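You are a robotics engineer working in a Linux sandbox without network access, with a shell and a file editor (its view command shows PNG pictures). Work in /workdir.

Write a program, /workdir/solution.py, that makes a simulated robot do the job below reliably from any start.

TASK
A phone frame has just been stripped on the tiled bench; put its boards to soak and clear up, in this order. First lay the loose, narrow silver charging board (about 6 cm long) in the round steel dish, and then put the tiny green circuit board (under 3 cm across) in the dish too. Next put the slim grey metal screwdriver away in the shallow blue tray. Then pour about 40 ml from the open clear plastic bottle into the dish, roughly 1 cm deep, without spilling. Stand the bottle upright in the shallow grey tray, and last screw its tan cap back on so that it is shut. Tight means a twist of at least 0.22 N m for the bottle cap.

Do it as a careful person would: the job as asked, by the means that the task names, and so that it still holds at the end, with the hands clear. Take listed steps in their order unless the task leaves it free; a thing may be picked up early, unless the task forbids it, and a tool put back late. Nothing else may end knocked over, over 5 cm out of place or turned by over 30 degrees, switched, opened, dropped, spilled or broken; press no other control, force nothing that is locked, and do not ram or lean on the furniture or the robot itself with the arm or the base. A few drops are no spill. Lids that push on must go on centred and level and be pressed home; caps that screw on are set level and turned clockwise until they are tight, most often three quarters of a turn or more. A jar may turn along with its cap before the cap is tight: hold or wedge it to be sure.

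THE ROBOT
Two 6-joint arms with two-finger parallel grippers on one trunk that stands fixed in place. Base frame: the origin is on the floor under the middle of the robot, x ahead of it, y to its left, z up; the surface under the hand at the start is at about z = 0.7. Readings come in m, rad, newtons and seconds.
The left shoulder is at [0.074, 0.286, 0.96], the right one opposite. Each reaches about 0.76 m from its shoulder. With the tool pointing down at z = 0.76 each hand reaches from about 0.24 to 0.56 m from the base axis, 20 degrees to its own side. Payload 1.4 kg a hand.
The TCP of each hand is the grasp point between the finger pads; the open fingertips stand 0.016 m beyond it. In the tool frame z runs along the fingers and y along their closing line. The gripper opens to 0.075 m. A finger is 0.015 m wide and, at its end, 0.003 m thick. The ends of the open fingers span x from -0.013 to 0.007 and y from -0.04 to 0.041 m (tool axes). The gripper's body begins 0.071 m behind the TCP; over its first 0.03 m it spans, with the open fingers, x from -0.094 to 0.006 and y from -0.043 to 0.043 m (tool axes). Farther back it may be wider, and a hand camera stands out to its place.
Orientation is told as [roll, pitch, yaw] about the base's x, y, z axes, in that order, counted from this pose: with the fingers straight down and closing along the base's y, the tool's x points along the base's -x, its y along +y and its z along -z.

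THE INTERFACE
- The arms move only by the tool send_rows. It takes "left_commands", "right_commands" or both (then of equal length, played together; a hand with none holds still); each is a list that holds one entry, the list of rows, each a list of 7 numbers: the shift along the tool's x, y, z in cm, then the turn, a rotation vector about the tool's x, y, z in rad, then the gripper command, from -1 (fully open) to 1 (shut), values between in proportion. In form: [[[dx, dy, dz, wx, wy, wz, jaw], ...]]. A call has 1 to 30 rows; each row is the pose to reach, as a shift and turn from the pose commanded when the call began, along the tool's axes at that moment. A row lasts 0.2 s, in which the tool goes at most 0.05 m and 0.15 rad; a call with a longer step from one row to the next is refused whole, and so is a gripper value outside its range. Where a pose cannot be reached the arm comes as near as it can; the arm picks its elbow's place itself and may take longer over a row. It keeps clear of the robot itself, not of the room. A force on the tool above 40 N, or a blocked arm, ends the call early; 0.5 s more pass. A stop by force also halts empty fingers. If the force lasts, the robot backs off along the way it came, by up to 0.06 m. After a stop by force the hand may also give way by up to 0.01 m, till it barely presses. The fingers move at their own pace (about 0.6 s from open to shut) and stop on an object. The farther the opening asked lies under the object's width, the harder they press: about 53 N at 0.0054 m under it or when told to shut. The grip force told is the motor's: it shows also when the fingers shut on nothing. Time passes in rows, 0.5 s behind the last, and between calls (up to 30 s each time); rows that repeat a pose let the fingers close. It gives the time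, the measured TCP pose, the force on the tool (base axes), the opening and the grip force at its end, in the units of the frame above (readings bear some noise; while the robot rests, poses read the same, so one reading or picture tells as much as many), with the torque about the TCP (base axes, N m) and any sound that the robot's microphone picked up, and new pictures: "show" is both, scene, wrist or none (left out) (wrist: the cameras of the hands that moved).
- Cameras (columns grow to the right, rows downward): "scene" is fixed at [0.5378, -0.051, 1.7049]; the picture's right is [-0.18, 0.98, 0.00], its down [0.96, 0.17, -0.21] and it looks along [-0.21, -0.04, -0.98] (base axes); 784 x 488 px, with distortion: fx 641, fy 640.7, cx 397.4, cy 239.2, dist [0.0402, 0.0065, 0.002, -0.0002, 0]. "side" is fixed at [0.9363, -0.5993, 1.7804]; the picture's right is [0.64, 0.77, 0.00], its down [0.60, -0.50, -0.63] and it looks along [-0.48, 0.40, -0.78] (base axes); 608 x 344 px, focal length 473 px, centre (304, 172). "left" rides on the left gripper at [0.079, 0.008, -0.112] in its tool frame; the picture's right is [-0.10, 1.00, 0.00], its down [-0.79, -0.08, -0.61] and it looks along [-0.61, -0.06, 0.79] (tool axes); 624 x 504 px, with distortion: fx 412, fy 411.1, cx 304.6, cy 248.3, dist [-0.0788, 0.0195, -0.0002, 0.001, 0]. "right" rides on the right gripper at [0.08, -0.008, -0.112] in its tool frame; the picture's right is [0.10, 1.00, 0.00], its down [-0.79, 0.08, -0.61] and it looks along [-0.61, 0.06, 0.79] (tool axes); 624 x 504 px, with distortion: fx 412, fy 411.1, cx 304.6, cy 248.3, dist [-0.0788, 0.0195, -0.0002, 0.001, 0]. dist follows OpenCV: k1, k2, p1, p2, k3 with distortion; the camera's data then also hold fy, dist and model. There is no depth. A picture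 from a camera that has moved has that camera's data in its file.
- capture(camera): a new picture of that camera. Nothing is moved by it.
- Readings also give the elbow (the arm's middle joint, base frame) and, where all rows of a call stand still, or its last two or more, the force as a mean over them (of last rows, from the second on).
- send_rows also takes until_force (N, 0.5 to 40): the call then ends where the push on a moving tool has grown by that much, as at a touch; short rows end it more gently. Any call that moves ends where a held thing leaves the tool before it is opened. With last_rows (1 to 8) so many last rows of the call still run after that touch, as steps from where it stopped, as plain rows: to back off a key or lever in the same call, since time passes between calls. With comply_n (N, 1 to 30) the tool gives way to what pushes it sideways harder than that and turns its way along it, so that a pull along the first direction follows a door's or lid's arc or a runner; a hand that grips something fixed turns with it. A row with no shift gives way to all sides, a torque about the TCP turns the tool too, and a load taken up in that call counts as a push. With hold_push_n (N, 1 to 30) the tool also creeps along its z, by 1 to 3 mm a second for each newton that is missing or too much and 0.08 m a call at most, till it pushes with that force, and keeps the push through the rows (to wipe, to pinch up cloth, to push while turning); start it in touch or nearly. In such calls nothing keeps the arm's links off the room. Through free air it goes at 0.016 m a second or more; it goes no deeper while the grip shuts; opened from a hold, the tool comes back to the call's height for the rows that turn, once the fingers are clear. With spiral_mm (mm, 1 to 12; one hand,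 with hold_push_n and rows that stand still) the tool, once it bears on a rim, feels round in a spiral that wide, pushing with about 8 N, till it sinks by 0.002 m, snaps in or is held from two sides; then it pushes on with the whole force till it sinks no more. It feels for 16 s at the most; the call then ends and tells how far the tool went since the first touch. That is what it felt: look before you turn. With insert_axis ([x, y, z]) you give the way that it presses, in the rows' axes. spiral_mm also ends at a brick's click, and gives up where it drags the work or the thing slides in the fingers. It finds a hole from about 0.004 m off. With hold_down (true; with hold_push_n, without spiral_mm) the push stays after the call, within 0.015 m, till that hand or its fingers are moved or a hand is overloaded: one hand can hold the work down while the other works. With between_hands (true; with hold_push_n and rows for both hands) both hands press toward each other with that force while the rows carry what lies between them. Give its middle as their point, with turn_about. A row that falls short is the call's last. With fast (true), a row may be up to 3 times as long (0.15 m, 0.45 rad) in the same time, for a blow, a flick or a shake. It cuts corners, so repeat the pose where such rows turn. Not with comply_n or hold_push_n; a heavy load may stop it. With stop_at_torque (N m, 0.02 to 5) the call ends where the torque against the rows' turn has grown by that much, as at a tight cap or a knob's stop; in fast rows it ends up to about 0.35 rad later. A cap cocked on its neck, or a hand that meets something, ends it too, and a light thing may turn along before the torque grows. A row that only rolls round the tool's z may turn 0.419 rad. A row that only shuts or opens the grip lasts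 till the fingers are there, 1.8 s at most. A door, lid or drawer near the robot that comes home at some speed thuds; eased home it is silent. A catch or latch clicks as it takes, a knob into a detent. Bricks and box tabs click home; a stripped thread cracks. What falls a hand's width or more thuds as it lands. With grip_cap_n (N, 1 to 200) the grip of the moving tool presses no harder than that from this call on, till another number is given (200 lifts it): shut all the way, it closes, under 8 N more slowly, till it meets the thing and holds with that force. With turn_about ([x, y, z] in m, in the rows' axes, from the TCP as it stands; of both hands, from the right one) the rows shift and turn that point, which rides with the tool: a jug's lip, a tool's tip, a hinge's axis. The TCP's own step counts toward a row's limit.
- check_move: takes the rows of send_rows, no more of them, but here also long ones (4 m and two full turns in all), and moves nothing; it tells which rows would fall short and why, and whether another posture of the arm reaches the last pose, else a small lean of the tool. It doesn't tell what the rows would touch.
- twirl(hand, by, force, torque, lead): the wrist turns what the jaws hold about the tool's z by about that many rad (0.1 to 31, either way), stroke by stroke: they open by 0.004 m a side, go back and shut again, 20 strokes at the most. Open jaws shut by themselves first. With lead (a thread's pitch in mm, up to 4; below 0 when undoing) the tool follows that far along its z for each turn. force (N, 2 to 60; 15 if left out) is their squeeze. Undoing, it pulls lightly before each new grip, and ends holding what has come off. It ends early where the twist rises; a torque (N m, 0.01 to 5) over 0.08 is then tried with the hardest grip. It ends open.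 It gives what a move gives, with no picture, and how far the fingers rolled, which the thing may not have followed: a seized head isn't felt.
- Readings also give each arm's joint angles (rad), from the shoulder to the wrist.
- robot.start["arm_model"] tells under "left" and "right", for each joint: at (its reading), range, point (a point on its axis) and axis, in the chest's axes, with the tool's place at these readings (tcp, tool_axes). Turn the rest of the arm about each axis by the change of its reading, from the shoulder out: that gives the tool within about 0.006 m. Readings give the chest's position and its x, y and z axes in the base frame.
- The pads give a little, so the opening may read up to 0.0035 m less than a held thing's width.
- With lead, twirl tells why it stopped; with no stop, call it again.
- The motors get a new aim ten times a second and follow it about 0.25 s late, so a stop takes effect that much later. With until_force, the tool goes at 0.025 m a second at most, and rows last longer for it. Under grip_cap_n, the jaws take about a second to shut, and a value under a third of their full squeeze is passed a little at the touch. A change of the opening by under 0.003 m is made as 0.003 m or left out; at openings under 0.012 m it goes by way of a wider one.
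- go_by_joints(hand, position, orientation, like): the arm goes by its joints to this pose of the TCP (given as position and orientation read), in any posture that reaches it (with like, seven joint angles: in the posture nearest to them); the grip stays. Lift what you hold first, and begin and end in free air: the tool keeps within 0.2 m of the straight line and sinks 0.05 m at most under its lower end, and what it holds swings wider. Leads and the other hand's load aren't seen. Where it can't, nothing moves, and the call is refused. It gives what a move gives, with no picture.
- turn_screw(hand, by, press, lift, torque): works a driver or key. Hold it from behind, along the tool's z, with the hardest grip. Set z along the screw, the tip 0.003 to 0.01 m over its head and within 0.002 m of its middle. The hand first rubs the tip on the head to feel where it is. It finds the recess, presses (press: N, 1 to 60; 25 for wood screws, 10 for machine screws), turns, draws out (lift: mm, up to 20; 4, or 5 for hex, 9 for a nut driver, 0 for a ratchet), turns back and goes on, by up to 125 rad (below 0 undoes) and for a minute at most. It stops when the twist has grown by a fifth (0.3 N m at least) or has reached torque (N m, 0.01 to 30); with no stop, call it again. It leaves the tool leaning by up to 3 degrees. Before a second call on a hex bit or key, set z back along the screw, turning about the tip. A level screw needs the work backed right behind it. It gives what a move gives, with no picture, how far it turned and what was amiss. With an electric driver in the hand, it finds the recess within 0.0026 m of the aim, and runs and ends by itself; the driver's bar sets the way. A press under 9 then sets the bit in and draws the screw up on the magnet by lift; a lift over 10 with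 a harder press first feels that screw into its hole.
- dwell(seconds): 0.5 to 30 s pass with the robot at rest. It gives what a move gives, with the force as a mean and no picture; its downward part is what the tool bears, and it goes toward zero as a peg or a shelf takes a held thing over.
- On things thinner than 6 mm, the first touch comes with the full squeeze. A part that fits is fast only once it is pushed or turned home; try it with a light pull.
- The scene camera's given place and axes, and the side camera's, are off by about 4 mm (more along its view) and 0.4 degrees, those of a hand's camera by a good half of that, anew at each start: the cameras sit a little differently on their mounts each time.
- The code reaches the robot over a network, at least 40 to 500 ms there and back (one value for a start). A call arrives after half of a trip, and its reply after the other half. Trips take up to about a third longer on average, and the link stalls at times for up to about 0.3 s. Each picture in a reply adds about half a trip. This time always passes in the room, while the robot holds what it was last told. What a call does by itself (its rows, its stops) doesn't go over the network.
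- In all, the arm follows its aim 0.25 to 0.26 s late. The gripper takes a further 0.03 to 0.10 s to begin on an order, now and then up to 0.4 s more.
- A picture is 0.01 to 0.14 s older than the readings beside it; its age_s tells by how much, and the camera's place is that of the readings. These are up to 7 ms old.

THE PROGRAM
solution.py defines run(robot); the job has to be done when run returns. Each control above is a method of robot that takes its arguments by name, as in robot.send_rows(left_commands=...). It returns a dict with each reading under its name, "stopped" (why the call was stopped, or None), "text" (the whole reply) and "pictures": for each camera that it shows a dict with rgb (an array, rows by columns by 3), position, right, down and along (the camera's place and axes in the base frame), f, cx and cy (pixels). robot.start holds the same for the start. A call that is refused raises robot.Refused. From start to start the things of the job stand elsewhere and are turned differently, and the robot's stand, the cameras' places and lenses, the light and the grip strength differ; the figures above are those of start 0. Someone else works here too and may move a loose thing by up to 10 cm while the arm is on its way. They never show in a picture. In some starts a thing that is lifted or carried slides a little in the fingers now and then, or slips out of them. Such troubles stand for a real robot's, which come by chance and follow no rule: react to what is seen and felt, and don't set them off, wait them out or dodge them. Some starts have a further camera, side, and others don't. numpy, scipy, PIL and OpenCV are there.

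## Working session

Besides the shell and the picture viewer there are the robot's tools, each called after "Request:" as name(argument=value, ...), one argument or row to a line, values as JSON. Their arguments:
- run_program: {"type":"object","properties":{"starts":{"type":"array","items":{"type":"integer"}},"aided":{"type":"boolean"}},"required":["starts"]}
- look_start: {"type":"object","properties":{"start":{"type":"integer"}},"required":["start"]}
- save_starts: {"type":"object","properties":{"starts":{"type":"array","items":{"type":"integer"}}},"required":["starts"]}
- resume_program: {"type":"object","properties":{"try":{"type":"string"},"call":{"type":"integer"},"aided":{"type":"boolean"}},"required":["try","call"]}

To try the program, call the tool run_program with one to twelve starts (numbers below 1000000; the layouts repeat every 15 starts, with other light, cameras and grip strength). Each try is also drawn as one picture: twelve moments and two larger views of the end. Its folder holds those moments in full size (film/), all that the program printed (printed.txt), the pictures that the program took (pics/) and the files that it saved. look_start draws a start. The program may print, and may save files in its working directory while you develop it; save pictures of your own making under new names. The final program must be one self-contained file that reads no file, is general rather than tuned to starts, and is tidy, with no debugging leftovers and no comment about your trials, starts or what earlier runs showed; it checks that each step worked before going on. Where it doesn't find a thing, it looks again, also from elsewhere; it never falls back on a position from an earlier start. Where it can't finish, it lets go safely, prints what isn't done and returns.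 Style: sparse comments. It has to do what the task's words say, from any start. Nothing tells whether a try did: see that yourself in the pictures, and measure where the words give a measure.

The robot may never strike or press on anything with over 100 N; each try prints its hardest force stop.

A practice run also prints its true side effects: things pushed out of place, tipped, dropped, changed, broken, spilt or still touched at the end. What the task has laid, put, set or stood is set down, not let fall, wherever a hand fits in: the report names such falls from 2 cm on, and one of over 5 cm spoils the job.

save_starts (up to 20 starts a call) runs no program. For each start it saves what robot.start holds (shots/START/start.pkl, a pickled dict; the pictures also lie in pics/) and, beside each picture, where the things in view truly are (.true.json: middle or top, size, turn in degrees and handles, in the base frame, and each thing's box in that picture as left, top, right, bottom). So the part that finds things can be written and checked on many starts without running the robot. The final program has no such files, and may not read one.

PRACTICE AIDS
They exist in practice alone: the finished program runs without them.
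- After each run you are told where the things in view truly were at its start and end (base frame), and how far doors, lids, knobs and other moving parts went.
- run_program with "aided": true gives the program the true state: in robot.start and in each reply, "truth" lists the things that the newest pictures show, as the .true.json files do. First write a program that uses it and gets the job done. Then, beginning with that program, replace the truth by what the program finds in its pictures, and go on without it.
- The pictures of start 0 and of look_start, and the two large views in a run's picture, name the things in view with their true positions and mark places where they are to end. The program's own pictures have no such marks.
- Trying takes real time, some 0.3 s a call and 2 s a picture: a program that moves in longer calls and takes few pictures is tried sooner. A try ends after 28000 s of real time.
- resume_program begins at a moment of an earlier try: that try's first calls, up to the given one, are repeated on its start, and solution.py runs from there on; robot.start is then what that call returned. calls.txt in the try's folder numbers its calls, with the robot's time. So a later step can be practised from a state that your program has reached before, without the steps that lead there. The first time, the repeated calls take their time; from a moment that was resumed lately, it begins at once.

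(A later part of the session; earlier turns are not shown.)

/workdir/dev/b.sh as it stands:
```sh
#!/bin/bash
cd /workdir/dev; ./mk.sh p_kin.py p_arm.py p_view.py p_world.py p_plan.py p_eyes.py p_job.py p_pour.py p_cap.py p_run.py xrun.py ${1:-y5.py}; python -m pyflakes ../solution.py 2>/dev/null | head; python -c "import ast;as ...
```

```bash
cd /workdir/dev; cat p_pour.py p_cap.py p_run.py
```

```text
LIP = np.array([0.012, 0, 0.156])
TILTS, LIP_HEIGHTS = rad([60, 75, 85, 95, 105, 118]), [0.135, 0.095, 0.074, 0.066, 0.064, 0.064]
ROLLS = rad([100, 50, 0, -50, -100])
BACK_OFF = 0.09
DOSE, ML_PER_M = 41, 4350
ML_PER_DEGREE = rad([96, 100, 104, 108, 118]), [12, 8.5, 5.5, 3.5, 1.5]


def depth_in(dish, before, after):
    """The depth up to which the dish's far wall has turned bluer; 0 if no such edge shows."""
    heights = np.arange(0.002, 0.026, 0.00025)
    z, around = np.meshgrid(heights, np.linspace(-0.7, 0.7, 60), indexing="ij")
    wall = heading(bearing(dish.foot - after.t) + around) * (0.0368 + 0.18 * z)[..., None] + UP * z[..., None]
    pixels = after.project(dish.foot + wall)
    bluer = np.median((after.sample(pixels) - before.sample(pixels))[..., 1], 1)
    steps = np.correlate(bluer, np.repeat([0.1, -0.1], 10), "valid")
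    return max(heights[steps.argmax() + 10] - FLOORS["dish"], 0) * (steps.max() > 0.025)


class Pourer(Tidier):
    """Pours with one hand while the other hand's camera watches the level."""

    def __init__(self, robot):
        super().__init__(robot)
        self.poured, self.tilt = 0, rad(88)

    def tilted(self, hold, tilt, toward, spin):
        """The tool's pose that keeps the bottle's lip over the dish."""
        frame = turn_about(UP, toward) @ turn_about([0, 1.0, 0], tilt)
        lip = self.things["dish"].foot + UP * np.interp(tilt, TILTS, LIP_HEIGHTS) - heading(toward) * 0.008
        return hold.tool(lip - frame @ LIP, frame @ turn_about(UP, spin))

    def choose_pour(self, arm, hold):
        toward, spin = grid(rad(np.arange(0, 360, 10)), rad(np.arange(-100, 101, 10)))
        balls = np.vstack([hand_balls(0.07), hold.balls])
        cost = 0.4 * abs(spin) + np.mean([self.strain(arm, *self.tilted(hold, tilt, toward, spin), balls, ["bottle"], [0])
                                          for tilt in TILTS], 0)
        return cost.min(), toward[cost.argmin()], spin[cost.argmin()]

    def capping_strain(self, arm, feet):
        return np.mean([self.strain(arm, feet + UP * LIP[2], tool_axes(bearing(feet - arm.base) + roll), hand_balls(0.04), ["bottle", "cap"])
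                        for roll in ROLLS], 0)

    def choose_stand(self, arm, hold):
        """Where in the grey tray the bottle can be stood, let go of, and capped from above."""
        x, y = grid(np.linspace(-0.04, 0.04, 5), [-0.01, 0, 0.01])
        feet = self.things["grey tray"].carry(np.c_[x, y, 0 * x + FLOORS["grey tray"]])
        spot, yaw = grid(range(len(x)), rad(np.arange(0, 360, 10)))
        p, R = hold.tool(feet[spot], turn_about(UP, yaw))
        cost = (5 * abs(x) + 20 * abs(y) + 2 * np.min([self.capping_strain(each, feet) for each in self.arms], 0))[spot]
        cost += self.strain(arm, p, R, hand_balls(FULL_OPENING), ["bottle"], [0, CARRY, -R[:, :, 2] * BACK_OFF])
        return cost.min(), p[cost.argmin()], R[cost.argmin()]

    def choose_clasp(self, bottle):
        """The arm and tool pose for taking the bottle by its sides."""
        least, best = np.inf, None
        for arm, lean, height in itertools.product(self.arms, rad([58, 65]), (0.075, 0.085)):
            yaw = bearing(bottle.foot - arm.base) + rad(np.arange(-60, 61, 5))
            p, R = np.tile(bottle.foot + UP * height, (len(yaw), 1)), tool_axes(yaw, lean)
            cost = self.strain(arm, p, R, hand_balls(FULL_OPENING), ["bottle"], [0, UP * 0.015, -R[:, :, 2] * BACK_OFF])
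            k = (cost + 0.3 * norm(arm.reach(p, R)[0] - arm.q, axis=1) + 0.3 * abs(yaw - yaw.mean())).argmin()
            if cost[k] < least:
                hold = Hold(bottle, p[k], R[k])
                total = cost[k] + self.choose_pour(arm, hold)[0] + self.choose_stand(arm, hold)[0]
                least, best = (total, (arm, p[k], R[k])) if total < least else (least, best)
        if not best:
            raise Trouble("no hand can get at the bottle")
        return best

    def look_at_bottle(self, views, span):
        """Fit the bottle's outline from first guesses up to span round its last place."""
        old, shifts = self.things.pop("bottle"), np.arange(-span, span + 1e-6, 0.01)
        guesses = [Thing("bottle", old.pose + [x, y, 0], old.floor) for x in shifts for y in shifts]
        counts = [refine(views, guess, (12, 6, 2.5), 0.002) for guess in guesses]
        if max(counts) < 70 * len(views):
            self.mistakes.append(("bottle", old.pose[:2]))
            raise Trouble("the bottle is not where it was seen")
        found = guesses[np.argmax(counts)]
        self.things["bottle"] = Thing("bottle", found.pose, old.floor)
        return found.foot

    def clasp(self, arm, p, R):
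        """Close in on the bottle by sight, since it only just fits between the fingers."""
        arm.jaw, back, grasp = -1.0, -R[:, 2] * BACK_OFF, p - self.things["bottle"].foot
        self.go(arm, p + back, R)
        for share, span in ((1, 0.03), (0.7, 0.01)):
            arm.line(p + back * share, R)
            self.look_at_bottle([self.shoot(arm)], span)
            p = self.things["bottle"].foot + grasp
            arm.line(p + back * share, R)
        arm.settle(p + back * 0.6, R, 0.0006)
        arm.line(p, R, step=0.005)
        arm.grip(0, rows=4, grip_cap_n=200)
        if not 0.06 < arm.width < 0.072:
            raise Trouble("the bottle is not between the fingers")

    def unclasp(self, arm):
        arm.grip(FULL_OPENING)
        p, R = arm.pose()
        arm.line(p - R[:, 2] * BACK_OFF, R, step=0.006)

    def take_bottle(self):
        self.need("bottle", "dish", "grey tray")
        arm, p, R = self.choose_clasp(self.things["bottle"])
        self.clasp(arm, p, R)
        p, R = arm.pose()
        arm.hold = Hold(self.things.pop("bottle"), p, R)
        arm.line(p + UP * 0.015, R, step=0.004)
        arm.line(p + UP * 0.015 - R[:, 2] * BACK_OFF / 2, R, step=0.008)
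        return arm

    def choose_watch(self, arm, pourer):
        """A pose from which the free hand sees the dish's far wall, low enough for the liquid to show."""
        dish = self.things["dish"]
        yaw, roll, slope, distance = grid(rad(np.arange(0, 360, 15)), rad(np.arange(-90, 91, 30)), rad([30, 37, 44, 52]), [0.22, 0.26, 0.3, 0.34, 0.38])
        sight = heading(yaw) * np.cos(slope)[:, None] - UP * np.sin(slope)[:, None]
        R = turn(sight * roll[:, None]) @ tool_axes(yaw, np.arccos(-GAZE[0]) - slope)
        eyes = dish.foot + UP * 0.02 - sight * distance[:, None]
        p = eyes - R @ arm.eye
        cost = self.strain(arm, p, R, hand_balls(FULL_OPENING), shifts=[0]) + 6 * distance + 2 * slope + 0.1 * abs(roll)
        rays = np.linspace(dish.foot + UP * 0.012 + heading(yaw + np.array([[-0.7], [0], [0.7]])) * 0.038, eyes, 30)
        gaps = [thing.distance(rays) for thing in self.things.values() if thing is not dish]
        gaps.append(self.distance_to(pourer, rays, self.claims[pourer][:1]) - 0.007)
        cost = np.where(np.min(gaps, (0, 1, 2)) > 0, cost + 0.1 / (p[:, 0] - 0.16).clip(1e-3), np.inf)
        k = cheapest(cost, "the free hand cannot watch the dish")
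        return p[k], R[k]

    def prepare_pour(self, arm):
        """Bring both hands into place, so far apart that the robot will not halt them with the bottle tilted."""
        watcher = self.other(arm)
        for _ in range(5):
            dish, (cost, *way) = self.things["dish"], self.choose_pour(arm, arm.hold)
            cheapest(cost, "the dish is out of the bottle's reach")
            self.claims = {arm: [arm.solve(*self.tilted(arm.hold, tilt, *way)) for tilt in TILTS]}
            watcher.jaw = -1.0
            self.go(watcher, *self.choose_watch(watcher, arm))
            if norm(self.look(watcher, "dish").foot - dish.foot) < 0.012:
                self.go(arm, *self.tilted(arm.hold, TILTS[0], *way))
                poses, way_over = [self.tilted(arm.hold, tilt, *way) for tilt in TILTS], watcher.pose()[0] - dish.foot
                if not arm.is_hindered([arm.solve(p + way_over / norm(way_over) * 0.015, R) for p, R in poses]):
                    return way
                self.apart += 0.012
        raise Trouble("the hands cannot take up their places at the dish")

    def watch(self, arm):
        view, dish = self.shoot(arm), self.things["dish"]
        seen = Thing("dish", dish.pose)
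        if refine([view], seen, (6, 4, 2.5)) < 25 or norm(seen.foot - dish.foot) > 0.008:
            raise Trouble("the dish is no longer under the bottle")
        return view

    def pour(self):
        """Let out a little at a time, tilting back in between, since only still liquid shows its level."""
        arm = self.holder() or self.take_bottle()
        if "dish" not in self.things:
            self.need("dish")
        way, watcher = self.prepare_pour(arm), self.other(arm)
        empty = self.watch(watcher)
        while self.poured < DOSE - 3:
            if self.tilt >= TILTS[-1]:
                raise Trouble("the bottle is empty")
            step = min(24, DOSE - self.poured)
            self.tilt = min(self.tilt + rad(step / np.interp(self.tilt, *ML_PER_DEGREE)), TILTS[-1])
            tilts = self.tilt - (self.tilt - TILTS[0]) * np.linspace(1, 0, 26) ** 2
            path = [arm.solve(*self.tilted(arm.hold, tilt, *way)) for tilt in tilts]
            arm.follow(path)
            self.robot.dwell(seconds=3)
            arm.follow(path[::-2] + path[:1])
            self.robot.dwell(seconds=1.5)
            seen = depth_in(self.things["dish"], empty, self.watch(watcher)) * ML_PER_M
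            self.poured = seen or self.poured and self.poured + step
        self.claims = {}
        return True

    def stand(self):
        arm = self.holder() or self.take_bottle()
        for _ in range(2):
            cost, p, R = self.choose_stand(arm, arm.hold)
            cheapest(cost, "the grey tray is out of the bottle's reach")
            self.go(arm, p + CARRY, R)
            view, tray = self.overhead(), self.things["grey tray"].foot[:2]
            scores, poses = view.scores("grey tray", tray - 0.11, tray + 0.11, view.free)
            if norm(poses[scores.argmax(), :2] - tray) < 0.012:
                break
            self.need("grey tray")
        else:
            self.go(arm, p + CARRY, R)
        arm.line(p + UP * 0.015, R, step=0.008)
        arm.settle(p + UP * 0.015, R)
        arm.line(p, R, step=0.003, push=2)
        (p, R), hold, arm.hold = arm.pose(), arm.hold, None
        self.things["bottle"] = Thing("bottle", (p + R @ hold.foot) * [1, 1, 0], BENCH + FLOORS["grey tray"])
        self.unclasp(arm)
        self.look_at_bottle([self.shoot(arm)], 0.01)
        self.finished.add("bottle")
        return True


CAP_GRASP, TORQUE = 0.152, 0.3

def next_try(misses):
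    """The offset at which the cap most likely goes on, after it did not at these."""
    spots = np.c_[(*grid(*[np.arange(-0.004, 0.0041, 0.0004)] * 2), np.zeros(21 * 21))]
    odds = (1 + (norm(spots, axis=1) / 0.0012) ** 2) ** -2
    for miss in misses:
        odds *= 1 - 0.9 * np.exp(-(norm(spots - miss, axis=1) / 0.001) ** 4)
    return spots[((norm(spots[:, None] - spots, axis=2) < 0.0009) @ odds).argmax()]


class Capper(Pourer):
    """Screws the cap on, pressing the bottle onto the tray so that it resists the twist."""

    def places(self, arm, name, home):
        if home != "bottle":
            return super().places(arm, name, home)
        feet = self.things[home].foot[None]
        return feet + UP * (LIP[2] + 0.008), bearing(feet - arm.base), np.zeros(1), self.capping_strain(arm, feet)

    def on_axis(self, arm, point, roll, grasp=np.zeros(3)):
        """The tool's pose that puts the grasp, a point in its own frame, there."""
        R = tool_axes(bearing(point - arm.base) + roll)
        return point - R @ grasp, R

    def sight_cap(self, arm):
        """Picture the held cap over the bottle, and note where it sits in the fingers."""
        view = self.shoot(arm)
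        foot = view.tcp + view.axes @ arm.hold.foot
        cap = Thing("cap", foot * [1, 1, 0], foot[2])
        if refine([view], cap, (12, 8, 4, 2.5)) < 12:
            raise Trouble("the cap does not sit as it was taken")
        arm.hold.foot = (cap.foot - view.tcp) @ view.axes * [1, 0, 1]
        return view

    def seat_cap(self, arm):
        """Line the cap up by two views at right angles, then try spots till it sinks over the neck."""
        mouth, misses = self.things["bottle"].foot + UP * LIP[2], []
        self.go(arm, *self.on_axis(arm, mouth + UP * 0.025, ROLLS[2], arm.hold.foot))
        mouth = self.look_at_bottle([self.sight_cap(arm)], 0.03) + UP * LIP[2]
        arm.line(*self.on_axis(arm, mouth + UP * 0.008, ROLLS[2], arm.hold.foot))
        views = [self.sight_cap(arm)]
        arm.line(*self.on_axis(arm, mouth + UP * 0.008, ROLLS[0], arm.hold.foot))
        views.append(self.sight_cap(arm))
        mouth = self.look_at_bottle(views, 0) + UP * LIP[2]
        for _ in range(8):
            p, R = self.on_axis(arm, mouth + next_try(misses), ROLLS[0], arm.hold.foot)
            arm.settle(p + UP * 0.006, R, 0.0006)
            arm.line(p - UP * 0.007, R, step=0.002)
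            here, frame = arm.pose()
            if here[2] < p[2] - 0.003:
                arm.line(p - UP * 0.015, R, step=0.003)
                if arm.pose()[0][2] < p[2] - 0.009:
                    return
            misses.append((here + frame @ arm.hold.foot - mouth) * [1, 1, 0])
            arm.line(p + UP * 0.006, R, step=0.004)
        raise Trouble("the cap does not go over the neck")

    def twist(self, arm, centre, rolls, grasp=np.zeros(3), **options):
        arm.follow([arm.solve(*self.on_axis(arm, centre, roll, grasp)) for roll in rolls], **options)

    def leave_cap(self, arm):
        arm.follow([arm.q] * 4)
        arm.grip(0.05)
        p, R = arm.pose()
        arm.line(p + HOVER, R, step=0.008)

    def close(self):
        """Put the cap on and run it down its thread."""
        if not self.holder():
            self.survey()
        if arm := self.fetch("cap", "bottle"):
            self.seat_cap(arm)
            grasp, arm.hold = arm.hold.foot, None
            self.finished.add("cap")
            arm.follow([arm.q] * 4, push=8)
            p, R = arm.pose()
            self.twist(arm, p + R @ grasp, np.linspace(ROLLS[0], ROLLS[-1], 40), grasp, push=8)
            self.leave_cap(arm)
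            return True

    def choose_hands(self, foot):
        """The arm that turns the cap with its range of roll, and the pose in which the other one holds the bottle."""
        best, rolls = (np.inf,), rad(np.arange(105, -106, -7.5))
        for arm in self.arms:
            other, top = self.other(arm), foot + UP * CAP_GRASP
            p, R = np.tile(top, (len(rolls), 1)), tool_axes(bearing(top - arm.base) + rolls)
            free = np.isfinite(self.strain(arm, p, R, hand_balls(0.05), ["bottle"]))
            hands = top + hand_balls(0.05)[:, :3] @ flip(R)
            yaw, lean, height = grid(bearing(foot - other.base) + rad(np.arange(-60, 61, 10)), rad([65, 70, 75]), [0.075, 0.085, 0.095])
            R = tool_axes(yaw, lean)
            p = foot + UP * height[:, None] - R[:, :, 2] * 0.004
            cost = self.strain(other, p, R, hand_balls(FULL_OPENING), ["bottle"], [0, -R[:, :, 2] * BACK_OFF])
            for k in np.flatnonzero(cost < np.inf):
                gaps = (self.distance_to(other, hands, [other.solve(p[k], R[k])]) - hand_balls(0.05)[:, 3]).min(1)
                clear = np.flatnonzero(free & (gaps > 0.008))
                stroke = max(np.split(clear, np.flatnonzero(np.diff(clear) > 1) + 1), key=len)
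                if len(stroke) > 3 and (total := cost[k] + 8 / len(stroke)) < best[0]:
                    best = total, arm, rolls[stroke[[0, -1]]], p[k], R[k]
        return best

    def tighten(self):
        """One hand holds the bottle while the other turns the cap till it resists."""
        self.park(self.arms)
        cost, *plan = self.choose_hands(self.things["bottle"].foot)
        cheapest(cost, "the hands cannot get at bottle and cap together")
        arm, (first, last), p, R = plan
        other, grasp, arm.jaw = self.other(arm), p - self.things["bottle"].foot, -0.5
        self.go(arm, *self.on_axis(arm, self.things["bottle"].foot + UP * CAP_GRASP + HOVER, first))
        top = self.look_at_bottle([self.shoot(arm)], 0.03) + UP * CAP_GRASP
        arm.line(*self.on_axis(arm, top, first), step=0.008)
        self.claims = {arm: []}
        self.clasp(other, self.things["bottle"].foot + grasp, R)
        tight = False
        for _ in range(int(rad(500) / (first - last))):
            arm.settle(*self.on_axis(arm, top, first))
            arm.grip(0, rows=4, grip_cap_n=200)
            if not 0.027 < arm.width < 0.035:
                break
            with contextlib.suppress(Stopped):
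                self.twist(arm, top, np.linspace(first, last, 28), stop_at_torque=TORQUE)
            tight = "torque" in str(arm.state["stopped"])
            if tight:
                break
            arm.grip(0.05)
            self.twist(arm, top, np.linspace(last, first, 14))
        arm.grip(0.05)
        self.unclasp(other)
        self.leave_cap(arm)
        self.claims = {}
        return tight


def work(job):
    steps = [("laying the charging board in the dish", job.stow, "charger", "dish"),
             ("putting the small board in the dish", job.stow, "chip", "dish"),
             ("putting the screwdriver in the blue tray", job.stow, "screwdriver", "blue tray"),
             ("pouring 40 ml into the dish", job.pour),
             ("standing the bottle in the grey tray", job.stand),
             ("screwing the cap on", job.close),
             ("tightening the cap", job.tighten)]
    try:
        job.survey()
        job.calibrate()
        while steps:
            job.persist(*steps[0][1:])
            steps.pop(0)
    except Trouble as trouble:
        print(f"Stopping: {trouble}. Not done: {'; '.join(step[0] for step in steps)}.")
    job.park(job.arms)
```

```bash
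cd /workdir/dev; cat xrun.py y5.py
```

```text
import pickle, time, traceback
deg = np.degrees
np.set_printoptions(precision=4, suppress=True, linewidth=160)
NAMES = {'bottle': 'alcohol bottle', 'blue tray': 'blue board tray', 'grey tray': 'grey scrap tray', 'cap': 'bottle cap', 'charger': 'charging board', 'chip': 'small circuit board', 'screwdriver': 'grey precision screwdriver', 'dish': 'steel alcohol dish', 'phone': 'stripped phone frame', 'can': 'empty red can'}
class Logged:
    def __init__(s, robot):
        s._r = robot; s.start = robot.start; s.Refused = robot.Refused; s.n = 0; s.truth = {}; s.t = 0; s.log = []; s.views = []; s.note(robot.start)
    def note(s, o):
        s.t = o.get('t', s.t)
        for t in o.get('truth', []) or []: s.truth[t['name']] = dict(t, at=s.n)
    def __getattr__(s, name):
        def f(**k):
            o = getattr(s._r, name)(**k); s.n += 1; s.note(o); s.log.append((name, k, {a: b for a, b in o.items() if a != 'pictures'}))
            extra = [l for l in o['text'].split('\n') if not l.startswith(('t:', 'left_', 'right_', 'chest', 'left joints', 'right joints', 'taken', 'stops so far'))]
            if o.get('stopped') or extra: say(s, name, o.get('stopped'), extra)
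            if name == 'capture': s.last = o['pictures'][k['camera']]
            return o
        return f
    def true(s, n):
        t = s.truth.get(NAMES[n])
        return None if t is None else np.array([*t['centre'][:2], rad(t['yaw'] + 90 * (n == 'charger'))])
NOTES = open('notes.txt', 'w')
def say(r, *a): print('[%d %.0fs]' % (r.n, r.t), *a, file=NOTES, flush=True)
def miss(r, th):
    t = r.true(th.name)
    if t is None: return '%s %s' % (th.pose[:2].round(3), deg(th.pose[2]).round())
    per = th.shape.period
    return 'err %s %s' % (((th.pose[:2] - t[:2]) * 1e3).round(1), deg((th.pose[2] - t[2] + per / 2) % per - per / 2).round() if per else '')
def spy(J, r):
    def keep(view, tag):
        r.views.append(dict(n=r.n, tag=tag, label=r.__dict__.get('label'), time=r.t, view=view, png=cv2.imencode('.png', r.last['rgb'][..., ::-1])[1], pic={k: v for k, v in r.last.items() if k != 'rgb'}, truth={k: dict(v) for k, v in r.truth.items()}, things={k: (t.pose.copy(), t.floor) for k, t in J.things.items()}))
    def wrapm(name, after):
        if not hasattr(J, name): return
        f = getattr(J, name)
        def g(*a, **k):
            o = f(*a, **k); after(o, *a, **k); return o
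        setattr(J, name, g)
    wrapm('shoot', lambda v, arm: keep(v, arm.hand))
    wrapm('overhead', lambda v: keep(v, 'scene'))
    def surveyed(o):
        bad = [n + ' ' + (miss(r, J.things[n]) if n in J.things else 'MISSING') for n in SHAPES if n not in J.finished and (n not in J.things or r.true(n) is not None and norm(J.things[n].pose[:2] - r.true(n)[:2]) > .012)]
        if bad and r.n > 5: say(r, 'survey', bad)
    wrapm('survey', surveyed)
    wrapm('calibrate', lambda o: say(r, 'calib', *[deg(a.offset).round(1) for a in J.arms], 'eye', *[((a.eye - a.told_eye) * 1e3).round(1) for a in J.arms], 'noise', np.sort([norm(d['view'].noise[:3]) * 1e3 for d in r.views[1:]])[-3:].round(1), len(r.views) - 1, miss(r, J.things['dish'])))
    wrapm('look', lambda th, arm, name, *a, **k: say(r, 'look', arm.hand, name, miss(r, th)))
    wrapm('look_at_bottle', lambda f, views, span: say(r, 'bottle', miss(r, J.things['bottle']), 'dz %.1f' % ((f[2] - J.things['bottle'].floor) * 1e3)))
    wrapm('drag', lambda o, *a: say(r, 'dragged', a))
    wrapm('pick', lambda arm, *a: arm and say(r, 'picked', arm.hold.name, 'w', arm.width, 'lean', deg(np.arcsin(-arm.pose()[1][2, 0])).round()))
    return wrapm, keep
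_ca = changed_area
def changed_area(a, b):
    o = _ca(a, b); print('   changed mm2', round(o * 1e6), file=NOTES); return o
def save(r):
    out = []
    for d in r.views:
        v = d.pop('view'); v.place(); d.update(t=v.t, R=v.R, free=cv2.imencode('.png', v.free)[1], tcp=getattr(v, 'tcp', None), axes=getattr(v, 'axes', None), width=getattr(v, 'width', None)); out.append(d)
    pickle.dump(out, open('views.pkl', 'wb')); pickle.dump(r.log, open('calls.pkl', 'wb')); pickle.dump(r.start, open('start.pkl', 'wb'))
def run(robot):
    r = Logged(robot)
    try: main(r)
    except Exception: traceback.print_exc(file=__import__('sys').stdout)
    finally: save(r)
def tt(r, *names): return [(n, r.truth[NAMES[n]]['centre'], r.truth[NAMES[n]].get('tilt'), r.truth[NAMES[n]]['yaw']) for n in names if NAMES[n] in r.truth and r.truth[NAMES[n]]['at'] == r.n]
def main(r):
    J = Capper(r); wrapm, keep = spy(J, r)
    def rel():
        c, b = r.truth[NAMES['cap']], r.truth[NAMES['bottle']]
        return 'cap-bottle', ((np.array(c['centre']) - b['centre']) * 1e3).round().tolist(), 'yaw b %s c-b %s' % (b['yaw'], (c['yaw'] - b['yaw']) % 360), 'tilts', c['tilt'], b['tilt']
    def shot(arm, label):
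        r.label = label; v = J.shoot(arm); r.label = None; return v
    global depth_in
    _d = depth_in
    def depth_in(*a):
        o = _d(*a); say(r, 'depth %.1f' % (o * 1e3), 'tilt %.1f' % deg(J.tilt)); return o
    _t = J.twist
    def twist(arm, centre, rolls, *a, **k):
        try: _t(arm, centre, rolls, *a, **k)
        finally:
            if k:
                txt = 'twist %.0f..%.0f m %.2f F %s z %.4f' % (deg(rolls[0]), deg(rolls[-1]), arm.value('moment')[2], arm.value('contact_force'), arm.pose()[0][2] - centre[2])
                if r.truth: shot(arm, 'twist'); J.overhead()
                say(r, txt, *(rel() if r.truth else ()))
    J.twist = twist
    wrapm('tighten', lambda o: r.truth and (J.overhead(), say(r, 'tight', o, *rel())))
    global next_try
    _n = next_try
    def next_try(m):
        o = _n(m); say(r, 'probe', (o[:2] * 1e3).round(1), 'missed', [(x[:2] * 1e3).round(1) for x in m[-1:]]); return o
    wrapm('seat_cap', lambda o, arm: r.truth and (shot(arm, 'seated'), say(r, 'seated', *rel(), (arm.hold.foot * 1e3).round(1))))
    wrapm('stand', lambda o: say(r, 'stood', tt(r, 'bottle', 'grey tray')))
    def held(v, arm):
        t = arm.hold and r.truth.get(NAMES[arm.hold.name])
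        if t and t['at'] == r.n:
            p, R = arm.pose(); c = p + R @ (arm.hold.foot + arm.hold.axes[:, 2] * SHAPES[arm.hold.name].top / 2); say(r, 'held', arm.hold.name, ((t['centre'] - c) * 1e3).round(), 'tilt', t['tilt'], 'vs %.0f' % deg(np.arccos((R @ arm.hold.axes)[2, 2].clip(-1, 1))))
    wrapm('shoot', held)
    _w = J.watch
    def watch(arm):
        v = _w(arm); o = J.other(arm)
        if r.truth and J.poured == 0 and J.tilt < rad(89) or J.poured > 20: held(v, o)
        return v
    J.watch = watch
    det = J.detect
    def detect(view, name, near=None, span=.03):
        o = det(view, name, near, span); t = r.true(name)
        if t is None or r.truth[NAMES[name]]['at'] != r.n or (near is not None and span < .1) or name in J.lifted and name not in J.things and J.before is not None and view.arm is None: return o
        if o is None or norm(o.pose[:2] - t[:2]) > .03:
            say(r, 'HELPED', name, o and o.pose); o = Thing(name, t)
        return o
    if r.truth and HELP: J.detect = detect
    work(J)
HELP = True
```

```bash
cd /workdir/dev; ./b.sh; ls ../runs | tail -5
```

```text
041_start217
041_start219
042_start217
042_start219
043_start211
```

Request:
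run_program(
  starts=[212,217,210],
  aided=true,
)

```text
start 212: the program ran to its end; ended at 750 s after 349 calls; force stops 0; side effects: none; picture: runs/044_start212/film.png
truly, at the start (base frame, m): charging board middle [0.277, 0.058, 0.702], turned -78.0 degrees; dish top [0.441, -0.006, 0.704], turned 129.0 degrees; small circuit board middle [0.31, 0.193, 0.701], turned 140.0 degrees; steel alcohol dish middle [0.441, -0.006, 0.716], turned 129.0 degrees; grey precision screwdriver middle [0.35, 0.237, 0.704], turned -20.0 degrees; board tray top [0.52, 0.19, 0.702], turned -90.0 degrees; alcohol bottle middle [0.586, -0.181, 0.778], turned 163.0 degrees; scrap tray top [0.407, -0.229, 0.702], turned -73.0 degrees; bottle cap middle [0.34, -0.01, 0.711], turned -90.0 degrees; blue board tray middle [0.52, 0.19, 0.712], turned -90.0 degrees; grey scrap tray middle [0.407, -0.229, 0.712], turned -73.0 degrees; foil tape strip middle [0.584, -0.012, 0.702], turned -90.0 degrees; empty red can middle [0.566, 0.404, 0.768], turned -132.0 degrees; foil tape tail middle [0.604, -0.012, 0.702], turned to -0.2 degrees (shut 0.0, open 100.0); foil tape tail middle [0.62, -0.012, 0.702], turned to 0.2 degrees (shut 0.0, open 100.0); stripped phone frame middle [0.6, -0.05, 0.703], turned -90.0 degrees
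truly, at the end (base frame, m): charging board middle [0.437, -0.007, 0.706], turned -142.0 degrees; dish top [0.442, -0.007, 0.704], turned 127.0 degrees; small circuit board middle [0.44, -0.005, 0.708], turned 79.0 degrees; steel alcohol dish middle [0.442, -0.007, 0.716], turned 127.0 degrees; grey precision screwdriver middle [0.52, 0.182, 0.706], turned -70.0 degrees; board tray top [0.52, 0.19, 0.702], turned -90.0 degrees; alcohol bottle middle [0.41, -0.234, 0.78], turned 168.0 degrees; scrap tray top [0.407, -0.229, 0.702], turned -73.0 degrees; bottle cap middle [0.41, -0.234, 0.85], turned -44.0 degrees; grey scrap tray middle [0.407, -0.229, 0.712], turned -73.0 degrees; empty red can middle [0.566, 0.404, 0.768], turned -132.0 degrees; blue board tray middle [0.52, 0.19, 0.712], turned -90.0 degrees
truly, parts that move: foil tape tail turns from 0 (shut) to 100 (open) degrees: -0.2 at the start, -0.2 to -0.2 on the way, -0.2 at the end; foil tape tail turns from 0 (shut) to 100 (open) degrees: 0.2 at the start, 0.2 to 0.2 on the way, 0.2 at the end; near board catch slides from 0 (shut) to 1 (open) mm: -0 at the start, -0 to -0 on the way, -0 at the end; far board catch slides from 0 (shut) to 1 (open) mm: -0 at the start, -0 to -0 on the way, -0 at the end; foil tape tail turns from 0 (shut) to 100 (open) degrees: -0.2 at the start, -0.2 to -0.2 on the way, -0.2 at the end
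Trying again: the right arm was stopped: stopped in row 5 (right hand): the held thing left the tool; the commanded pose is now the measured one.
Trying again: the right arm was stopped: stopped in row 5 (right hand): the held thing left the tool; the commanded pose is now the measured one.
Trying again: a move of the right arm was refused: row 2 steps farther than a row can; nothing moved.
Trying again: a move of the right arm was refused: row 4 steps farther than a row can; nothing moved.
Trying again: a move of the right arm was refused: row 1 steps farther than a row can; nothing moved.

start 217: the program ran to its end; ended at 528 s after 194 calls; force stops 0; side effects: alcohol bottle/cap is still touched; picture: runs/044_start217/film.png
truly, at the start (base frame, m): charging board middle [0.254, 0.147, 0.702], turned 23.0 degrees; dish top [0.436, -0.008, 0.704], turned 161.0 degrees; small circuit board middle [0.376, 0.206, 0.701], turned -143.0 degrees; steel alcohol dish middle [0.436, -0.008, 0.716], turned 161.0 degrees; grey precision screwdriver middle [0.227, 0.285, 0.704], turned -103.0 degrees; board tray top [0.47, 0.24, 0.702], turned -90.0 degrees; alcohol bottle middle [0.534, -0.159, 0.778], turned -119.0 degrees; scrap tray top [0.256, -0.158, 0.702], turned 76.0 degrees; grey scrap tray middle [0.256, -0.158, 0.712], turned 76.0 degrees; bottle cap middle [0.29, 0.04, 0.711], turned -90.0 degrees; blue board tray middle [0.47, 0.24, 0.712], turned -90.0 degrees; foil tape strip middle [0.534, 0.038, 0.702], turned -90.0 degrees; stripped phone frame middle [0.55, 0.0, 0.703], turned -90.0 degrees; foil tape tail middle [0.554, 0.038, 0.702], turned to -0.2 degrees (shut 0.0, open 100.0); foil tape tail middle [0.57, 0.038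, 0.702], turned to 0.2 degrees (shut 0.0, open 100.0); empty red can middle [0.516, 0.454, 0.768], turned -132.0 degrees
truly, at the end (base frame, m): charging board middle [0.437, -0.005, 0.706], turned -40.0 degrees; dish top [0.437, -0.009, 0.704], turned 161.0 degrees; small circuit board middle [0.437, -0.011, 0.708], turned -131.0 degrees; steel alcohol dish middle [0.437, -0.009, 0.716], turned 161.0 degrees; grey precision screwdriver middle [0.467, 0.242, 0.706], turned -100.0 degrees; board tray top [0.47, 0.24, 0.702], turned -90.0 degrees; alcohol bottle middle [0.251, -0.157, 0.78], turned 166.0 degrees; scrap tray top [0.256, -0.158, 0.702], turned 76.0 degrees; bottle cap middle [0.249, -0.153, 0.89], turned -130.0 degrees; grey scrap tray middle [0.256, -0.158, 0.712], turned 76.0 degrees; empty red can middle [0.516, 0.454, 0.768], turned -132.0 degrees; stripped phone frame middle [0.55, 0.0, 0.703], turned -90.0 degrees; foil tape strip middle [0.534, 0.038, 0.702], turned -90.0 degrees; blue board tray middle [0.47, 0.24, 0.712], turned -90.0 degrees; foil tape tail middle [0.554, 0.038, 0.702], turned to -0.2 degrees (shut 0.0, open 100.0); foil tape tail middle [0.57, 0.038, 0.702], turned to 0.2 degrees (shut 0.0, open 100.0)
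truly, parts that move: foil tape tail turns from 0 (shut) to 100 (open) degrees: -0.2 at the start, -0.2 to -0.2 on the way, -0.2 at the end; foil tape tail turns from 0 (shut) to 100 (open) degrees: 0.2 at the start, 0.2 to 0.2 on the way, 0.2 at the end; curved tweezers arm turns from 0 (shut) to 4 (open) degrees: -0 at the start, -0 to -0 on the way, -0 at the end; near board catch slides from 0 (shut) to 1 (open) mm: -0 at the start, -0 to -0 on the way, -0 at the end; foil tape tail turns from 0 (shut) to 100 (open) degrees: -0.2 at the start, -0.2 to -0.2 on the way, -0.2 at the end; pliers handle turns from 0 (shut) to 38 (open) degrees: 0 at the start, 0 to 0 on the way, 0 at the end; far board catch slides from 0 (shut) to 1 (open) mm: -0 at the start, -0 to -0 on the way, -0 at the end
Traceback (most recent call last):
  File "solution.py", line 1560, in run
    try: main(r)
         ~~~~^^^
  File "solution.py", line 1610, in main
    work(J)
    ~~~~^^^
  File "solution.py", line 1494, in work
    job.persist(*steps[0][1:])
    ~~~~~~~~~~~^^^^^^^^^^^^^^^
  File "solution.py", line 1112, in persist
    if step(*arguments):
       ~~~~^^^^^^^^^^^^
  File "solution.py", line 1421, in close
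    self.seat_cap(arm)
    ~~~~~~~~~~~~~^^^^^
  File "solution.py", line 1536, in g
    o = f(*a, **k); after(o, *a, **k); return o
  File "solution.py", line 1388, in seat_cap
    mouth = self.look_at_bottle([self.sight_cap(arm)], 0.03) + UP * LIP[2]
            ~~~~~~~~~~~~~~~~~~~^^^^^^^^^^^^^^^^^^^^^^^^^^^^^
  File "solution.py", line 1536, in g
    o = f(*a, **k); after(o, *a, **k); return o
  File "solution.py", line 1224, in look_at_bottle
    counts = [refine(views, guess, (12, 6, 2.5), 0.002) for guess in guesses]
              ~~~~~~^^^^^^^^^^^^^^^^^^^^^^^^^^^^^^^^^^^
  File "solution.py", line 623, in refine
    match_things(view, [thing], reach)
    ~~~~~~~~~~~~^^^^^^^^^^^^^^^^^^^^^^
  File "solution.py", line 611, in match_things
    points, tangents = thing.edge(view.t)
                       ~~~~~~~~~~^^^^^^^^
  File "solution.py", line 598, in edge
    points, tangents = flanks(BOTTLE, eye - self.foot)
                       ~~~~~~^^^^^^^^^^^^^^^^^^^^^^^^^
  File "solution.py", line 572, in flanks
    even = KDTree(line).query(along(line, 70)[0])[1]
                              ~~~~~^^^^^^^^^^
  File "solution.py", line 305, in along
    before, points, after = (np.column_stack([np.interp(at + d, way, c) for c in line.T]) for d in (-3e-4, 0, 3e-4))
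    ^^^^^^^^^^^^^^^^^^^^^
  File "solution.py", line 305, in <genexpr>
    before, points, after = (np.column_stack([np.interp(at + d, way, c) for c in line.T]) for d in (-3e-4, 0, 3e-4))
                                              ~~~~~~~~~^^^^^^^^^^^^^^^^
ValueError: fp and xp are not of the same length.

start 210: the program ran to its end; ended at 651 s after 270 calls; force stops 0; side effects: none; picture: runs/044_start210/film.png
truly, at the start (base frame, m): charging board middle [0.334, 0.073, 0.702], turned 14.0 degrees; dish top [0.529, -0.134, 0.704], turned 172.0 degrees; small circuit board middle [0.327, 0.174, 0.701], turned -60.0 degrees; steel alcohol dish middle [0.529, -0.134, 0.716], turned 172.0 degrees; grey precision screwdriver middle [0.443, 0.214, 0.704], turned 33.0 degrees; board tray top [0.505, 0.061, 0.702], turned 6.0 degrees; alcohol bottle middle [0.611, -0.286, 0.778], turned 104.0 degrees; scrap tray top [0.363, -0.298, 0.702], turned -175.0 degrees; grey scrap tray middle [0.363, -0.298, 0.712], turned -175.0 degrees; bottle cap middle [0.39, -0.06, 0.711], turned -90.0 degrees; blue board tray middle [0.505, 0.061, 0.712], turned 6.0 degrees
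truly, at the end (base frame, m): charging board middle [0.529, -0.136, 0.706], turned 20.0 degrees; dish top [0.527, -0.135, 0.704], turned 172.0 degrees; small circuit board middle [0.52, -0.125, 0.707], turned 118.0 degrees; steel alcohol dish middle [0.527, -0.135, 0.716], turned 172.0 degrees; grey precision screwdriver middle [0.499, 0.06, 0.706], turned 30.0 degrees; board tray top [0.505, 0.061, 0.702], turned 6.0 degrees; alcohol bottle middle [0.356, -0.299, 0.78], turned 50.0 degrees; scrap tray top [0.363, -0.298, 0.702], turned -175.0 degrees; bottle cap middle [0.356, -0.299, 0.85], turned 43.0 degrees; grey scrap tray middle [0.363, -0.298, 0.712], turned -175.0 degrees; empty red can middle [0.616, 0.354, 0.768], turned -132.0 degrees
truly, parts that move: foil tape tail turns from 0 (shut) to 100 (open) degrees: -0.2 at the start, -0.2 to -0.2 on the way, -0.2 at the end; foil tape tail turns from 0 (shut) to 100 (open) degrees: 0.2 at the start, 0.2 to 0.2 on the way, 0.2 at the end; far board catch slides from 0 (shut) to 1 (open) mm: -0 at the start, -0 to -0 on the way, -0 at the end; near board catch slides from 0 (shut) to 1 (open) mm: -0 at the start, -0 to -0 on the way, -0 at the end; foil tape tail turns from 0 (shut) to 100 (open) degrees: -0.2 at the start, -0.2 to -0.2 on the way, -0.2 at the end
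```

```bash
cd /workdir/dev; for s in 212 217 210; do echo == $s; cut -c1-220 ../runs/044_start$s/notes.txt | grep -v "MISSING'\]"; done
```

```text
== 212
[3 6s] HELPED screwdriver [ 0.182  -0.1605  3.2579]
[39 105s] calib [-0.1 -0.4 -0.   6.   0.7 -0.5] [-0.5 -0.3 -0.4 -0.1 -0.9  3.2] eye [-0.6 -0.4  0.5] [-0.7  0.3  1.8] noise [ 1.1  7.2 11.6] 16 err [-3.3 -2.3] 
[43 115s] look right charger err [-2.3 -0.1] 0.0
[48 125s] send_rows stopped in row 5 (right hand): the held thing left the tool; the commanded pose is now the measured one ['stopped in row 5 (right hand): the held thing left the tool; the commanded pose is now the mea
   changed mm2 0
[54 140s] look right charger err [-2.   0.3] 1.0
[60 151s] send_rows stopped in row 5 (right hand): the held thing left the tool; the commanded pose is now the measured one ['stopped in row 5 (right hand): the held thing left the tool; the commanded pose is now the mea
   changed mm2 0
[66 167s] look right charger err [-2.8 -0. ] 0.0
[72 178s] picked charger w 0.0148 lean -4.0
[74 183s] held charger [3. 5. 2.] tilt 1 vs 0
[74 183s] look right dish err [-4.3 -2.4] 
   changed mm2 1519
[85 204s] look left chip err [-4.6 -3.3] 1.0
[91 214s] picked chip w 0.0218 lean -0.0
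[93 219s] held chip [3. 5. 4.] tilt 8 vs 0
[93 219s] look left dish err [-4.  -2.9] 
   changed mm2 875
[102 238s] look left screwdriver err [-9.9  1.8] 175.0
[107 249s] picked screwdriver w 0.0073 lean 0.0
[109 253s] held screwdriver [ 6. -5.  6.] tilt 2 vs 0
[109 253s] look left blue tray err [-3.8 -1.3] -2.0
   changed mm2 1892
[120 277s] bottle err [-4.7 -4.7]  dz -1.3
[123 280s] bottle err [-5.1 -4.8]  dz -1.3
[132 297s] look left dish err [-4.7 -3.4] 
[135 305s] check_move None ['right hand would fall short: row 1 (row 1: the arm would meet the other arm; short by 0.006 m and 0.0 rad; another posture of the arm reaches the last pose)']
[137 308s] look left dish err [-6.4 -3.5] 
[140 320s] check_move None ['every row is in reach']
[141 320s] held bottle [ 4.  0. -2.] tilt 61 vs 60
[146 336s] depth 0.0 tilt 90.0
[151 351s] depth 0.0 tilt 92.0
[156 366s] depth 0.0 tilt 94.0
[161 382s] depth 0.0 tilt 96.0
[166 397s] depth 0.0 tilt 98.0
[171 413s] depth 0.0 tilt 100.3
[176 428s] depth 8.8 tilt 103.3
[188 452s] bottle err [-4.4 -6.9]  dz 1.1
[188 452s] stood [('bottle', [0.402, -0.225, 0.78], 0, -153.0), ('grey tray', [0.407, -0.229, 0.712], 0, -73.0)]
[192 463s] look right cap err [-4.3  0.9] 
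[197 473s] picked cap w 0.0319 lean 0.0
[200 482s] held cap [1. 3. 1.] tilt 1 vs 0
[200 482s] bottle err [-4.1 -3.3]  dz 3.1
[202 483s] held cap [2. 4. 2.] tilt 2 vs 0
[204 488s] held cap [2. 4. 2.] tilt 1 vs 0
[204 488s] bottle err [-3.1 -3.4]  dz 2.0
[204 488s] probe [0. 0.] missed []
[211 497s] probe [0. 0.] missed [array([ 2.7, -1.1])]
[218 505s] held cap [2. 3. 2.] tilt 1 vs 0
[218 505s] seated cap-bottle [-1.0, -1.0, 74.0] yaw b -153.0 c-b 58.0 tilts 1 1 [ 0.7  0.  16. ]
[223 516s] twist 100..-100 m 0.05 F [ 2.1 -0.4  8.9] z 0.0139 cap-bottle [-1.0, 0.0, 71.0] yaw b -161.0 c-b 226.0 tilts 1 1
[229 529s] bottle err [-2.  -4.3]  dz 2.3
[233 539s] bottle err [-4.8 -0.7]  dz 3.3
[236 542s] bottle err [-4.8 -0.9]  dz 1.8
[247 560s] twist 7..-105 m 1.24 F [ 2.6 -2.4  1.4] z -0.0007 cap-bottle [0.0, 1.0, 70.0] yaw b -177.0 c-b 147.0 tilts 1 1
[257 585s] bottle err [-2.5 -4.2]  dz 3.0
[261 595s] bottle err [-4.4 -0.2]  dz 3.0
[264 598s] bottle err [-4.2 -0.8]  dz 2.3
[275 619s] twist 0..-105 m 0.95 F [ 3.7 -1.6  0.9] z 0.0004 cap-bottle [-1.0, 3.0, 70.0] yaw b 174.0 c-b 147.0 tilts 2 2
[285 643s] bottle err [-3.3 -3.8]  dz 2.9
[289 653s] bottle err [-4.   1.3]  dz 0.5
[292 656s] bottle err [-4.7  1.6]  dz 1.7
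[303 675s] send_rows stopped in row 25 (right hand): the held thing left the tool; the commanded pose is now the measured one ['stopped in row 25 (right hand): the held thing left the tool; the commanded pose is now the 
[305 675s] twist -15..-105 m 0.00 F [-0.9 -0.5 -1. ] z 0.0022 cap-bottle [-1.0, 2.0, 70.0] yaw b 169.0 c-b 148.0 tilts 2 2
[315 699s] bottle err [-2.7 -3.7]  dz 3.2
[319 709s] bottle err [-3.8  1.1]  dz 1.5
[322 712s] bottle err [-3.8  0.4]  dz 2.4
[335 729s] send_rows stopped in row 4 (right hand): the torque grew by the amount asked; the commanded pose is now the measured one ['stopped in row 4 (right hand): the torque grew by the amount asked; the commanded pose
[337 729s] twist -15..-105 m 0.05 F [-3.9  0.  -1.4] z 0.0015 cap-bottle [0.0, 1.0, 70.0] yaw b 168.0 c-b 148.0 tilts 0 0
[344 741s] tight True cap-bottle [0.0, 0.0, 70.0] yaw b 168.0 c-b 148.0 tilts 0 0
== 217
[3 6s] HELPED can None
[3 6s] HELPED screwdriver [0.191  0.0645 1.3963]
[39 111s] calib [ 0.5 -0.1 -0.  -0.6  1.9 -1.4] [ 0.4 -0.1 -1.  -0.9  1.  -0.8] eye [0.1 1.  0.6] [ 0.7 -1.4 -1.4] noise [0.8 0.9 1. ] 16 err [-4.1  0.3] 
[41 116s] HELPED can None
[41 116s] HELPED screwdriver [0.1865 0.072  1.3963]
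[43 125s] look left charger err [-4.9 -0.1] 0.0
[48 137s] picked charger w 0.0151 lean -0.0
[50 142s] held charger [ 3. -2.  1.] tilt 1 vs 0
[50 142s] look left dish err [-3.8  1.1] 
[56 155s] HELPED can None
[56 155s] HELPED screwdriver [0.1865 0.072  1.3963]
[56 155s] survey ['charger err [-210.  287.] 26.0']
   changed mm2 1402
[57 155s] HELPED can None
[57 155s] HELPED screwdriver [0.1865 0.072  1.3963]
[59 172s] look left chip err [-5.1  2.2] 1.0
[65 183s] picked chip w 0.022 lean -0.0
[67 187s] held chip [ 4. -3.  2.] tilt 1 vs 1
[67 187s] look left dish err [-3.6  0.8] 
[74 200s] HELPED can None
[74 200s] HELPED screwdriver [0.1865 0.072  1.3963]
   changed mm2 1070
[75 200s] HELPED can None
[75 200s] HELPED screwdriver [0.1865 0.0735 1.3963]
[77 218s] look left screwdriver err [-5.8 -2.1] 0.0
[83 230s] picked screwdriver w 0.0072 lean -16.0
[85 235s] held screwdriver [6. 1. 2.] tilt 1 vs 0
[85 235s] look left blue tray err [-5.3  1.9] -0.0
[93 249s] HELPED can None
[93 249s] survey ['screwdriver err [-280.5 -168.5] -180.0']
   changed mm2 1846
[94 249s] HELPED can None
[97 264s] bottle err [-7.2  1.8]  dz 2.0
[100 267s] bottle err [-7.7  1.4]  dz 1.4
[111 286s] look right dish err [-2.2 -0.6] 
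[114 295s] check_move None ['every row is in reach']
[115 295s] held bottle [ 2. -2. -2.] tilt 60 vs 60
[120 312s] depth 0.0 tilt 90.0
[125 328s] depth 0.0 tilt 92.0
[130 344s] depth 0.0 tilt 94.0
[135 361s] depth 0.0 tilt 96.0
[140 377s] depth 0.0 tilt 98.0
[145 393s] depth 0.0 tilt 100.3
[150 409s] depth 4.0 tilt 103.3
[155 426s] depth 6.8 tilt 107.1
[160 442s] held bottle [ 2. -1. -2.] tilt 60 vs 60
[160 442s] depth 8.3 tilt 110.1
[165 458s] held bottle [ 2. -2. -3.] tilt 61 vs 60
[165 458s] depth 8.5 tilt 111.8
[170 474s] held bottle [ 3. -1. -2.] tilt 61 vs 60
[170 474s] depth 8.8 tilt 113.2
[183 501s] bottle err [-4.3  3.3]  dz 3.7
[183 501s] stood [('bottle', [0.251, -0.157, 0.78], 0, 166.0), ('grey tray', [0.256, -0.158, 0.712], 0, 76.0)]
[185 506s] HELPED can None
[187 512s] look right cap err [-4.8  3.5] 
[192 524s] picked cap w 0.032 lean 0.0
[194 528s] held cap [ 1. -0.  1.] tilt 1 vs 0
== 210
[39 113s] calib [-0.7  1.2  0.9 -0.4 -0.4 -1.5] [-0.2 -0.6  0.   1.3 -1.1 -3. ] eye [ 1.   2.  -2.7] [ 1.7  3.4 -1. ] noise [0.7 1.  5.8] 16 err [0.2 2.3] 
[41 118s] survey ['can err [ 2. 14.] ']
[43 125s] look right charger err [-0.3  4.6] 0.0
[49 137s] picked charger w 0.0149 lean 4.0
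[51 142s] held charger [-1. -4.  1.] tilt 1 vs 0
[51 142s] look right dish err [0.9 3.7] 
[59 156s] HELPED screwdriver [ 0.233  -0.177   0.1551]
[59 156s] survey ['can err [ 2. 14.] ', 'charger err [-98.  350.5] -89.0']
   changed mm2 656
[60 156s] survey ['can err [ 2. 14.] ']
[62 168s] look left chip err [-4.5  1.6] -0.0
[69 180s] picked chip w 0.022 lean -0.0
[80 205s] survey ['can err [ 2. 14.] ']
   changed mm2 0
[82 212s] look right chip err [1.  3.4] 0.0
[87 222s] picked chip w 0.0218 lean -1.0
[89 228s] held chip [-6.  8.  1.] tilt 1 vs 0
[89 228s] look right dish err [1.  2.3] 
   changed mm2 1332
[98 242s] survey ['can err [ 2. 14.] ']
[100 251s] look left screwdriver err [-3.2  5.5] -1.0
[108 265s] picked screwdriver w 0.007 lean 4.0
[110 269s] held screwdriver [-3. -5.  3.] tilt 6 vs 0
[110 269s] look left blue tray err [-2.3  3.9] 1.0
[118 284s] survey ['can err [ 2. 14.] ']
   changed mm2 2492
[119 284s] survey ['can err [ 2. 14.] ']
[122 295s] bottle err [-2.1  1.4]  dz 0.9
[125 299s] bottle err [-2.   2.2]  dz 1.2
[136 319s] look left dish err [1.  2.2] 
[139 329s] check_move None ['every row is in reach']
[140 329s] held bottle [-1. -3. -2.] tilt 60 vs 59
[145 345s] depth 0.0 tilt 90.0
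[150 361s] depth 0.0 tilt 92.0
[155 377s] depth 0.0 tilt 94.0
[160 393s] depth 0.0 tilt 96.0
[165 409s] depth 0.0 tilt 98.0
[170 425s] depth 0.0 tilt 100.3
[175 441s] depth 4.8 tilt 103.3
[180 457s] held bottle [-1. -3. -2.] tilt 61 vs 60
[180 457s] depth 7.3 tilt 106.6
[185 473s] held bottle [-0. -2. -2.] tilt 61 vs 60
[185 473s] depth 7.8 tilt 108.9
[190 489s] held bottle [-1. -3. -2.] tilt 61 vs 60
[190 489s] depth 8.8 tilt 111.1
[203 521s] bottle err [-1.5  5.2]  dz 0.7
[203 521s] stood [('bottle', [0.36, -0.3, 0.78], 0, 55.0), ('grey tray', [0.363, -0.298, 0.712], 0, -175.0)]
[205 526s] survey ['can err [ 2. 14.] ']
[207 531s] look right cap err [0.9 3.7] 
[215 545s] picked cap w 0.0319 lean -0.0
[217 550s] held cap [-1. -2.  1.] tilt 0 vs 0
[217 550s] bottle err [0.2 1.8]  dz 3.5
[219 552s] held cap [-1. -2.  1.] tilt 0 vs 0
[221 557s] held cap [-1. -3.  1.] tilt 0 vs 0
[221 557s] bottle err [1.3 2.2]  dz 2.8
[221 557s] probe [0. 0.] missed []
[228 565s] held cap [-1. -3.  1.] tilt 0 vs 0
[228 565s] seated cap-bottle [1.0, 0.0, 77.0] yaw b 55.0 c-b 256.0 tilts 0 0 [ 0. -0. 16.]
[233 577s] twist 100..-100 m 0.07 F [ 2.6 -0.2  6.8] z 0.0138 cap-bottle [-1.0, 1.0, 71.0] yaw b 51.0 c-b 60.0 tilts 0 0
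[239 591s] bottle err [0.2 2. ]  dz 1.0
[243 602s] bottle err [-6.4 18.3]  dz 2.8
[246 605s] bottle err [-7.1 14.6]  dz 1.5
[259 628s] send_rows stopped in row 20 (right hand): the torque grew by the amount asked; the commanded pose is now the measured one ['stopped in row 20 (right hand): the torque grew by the amount asked; the commanded po
[261 628s] twist 0..-105 m -0.06 F [-0.1  1.2  0.2] z -0.0008 cap-bottle [0.0, 0.0, 70.0] yaw b 50.0 c-b 353.0 tilts 0 0
[268 641s] tight True cap-bottle [0.0, 0.0, 70.0] yaw b 50.0 c-b 353.0 tilts 0 0
```

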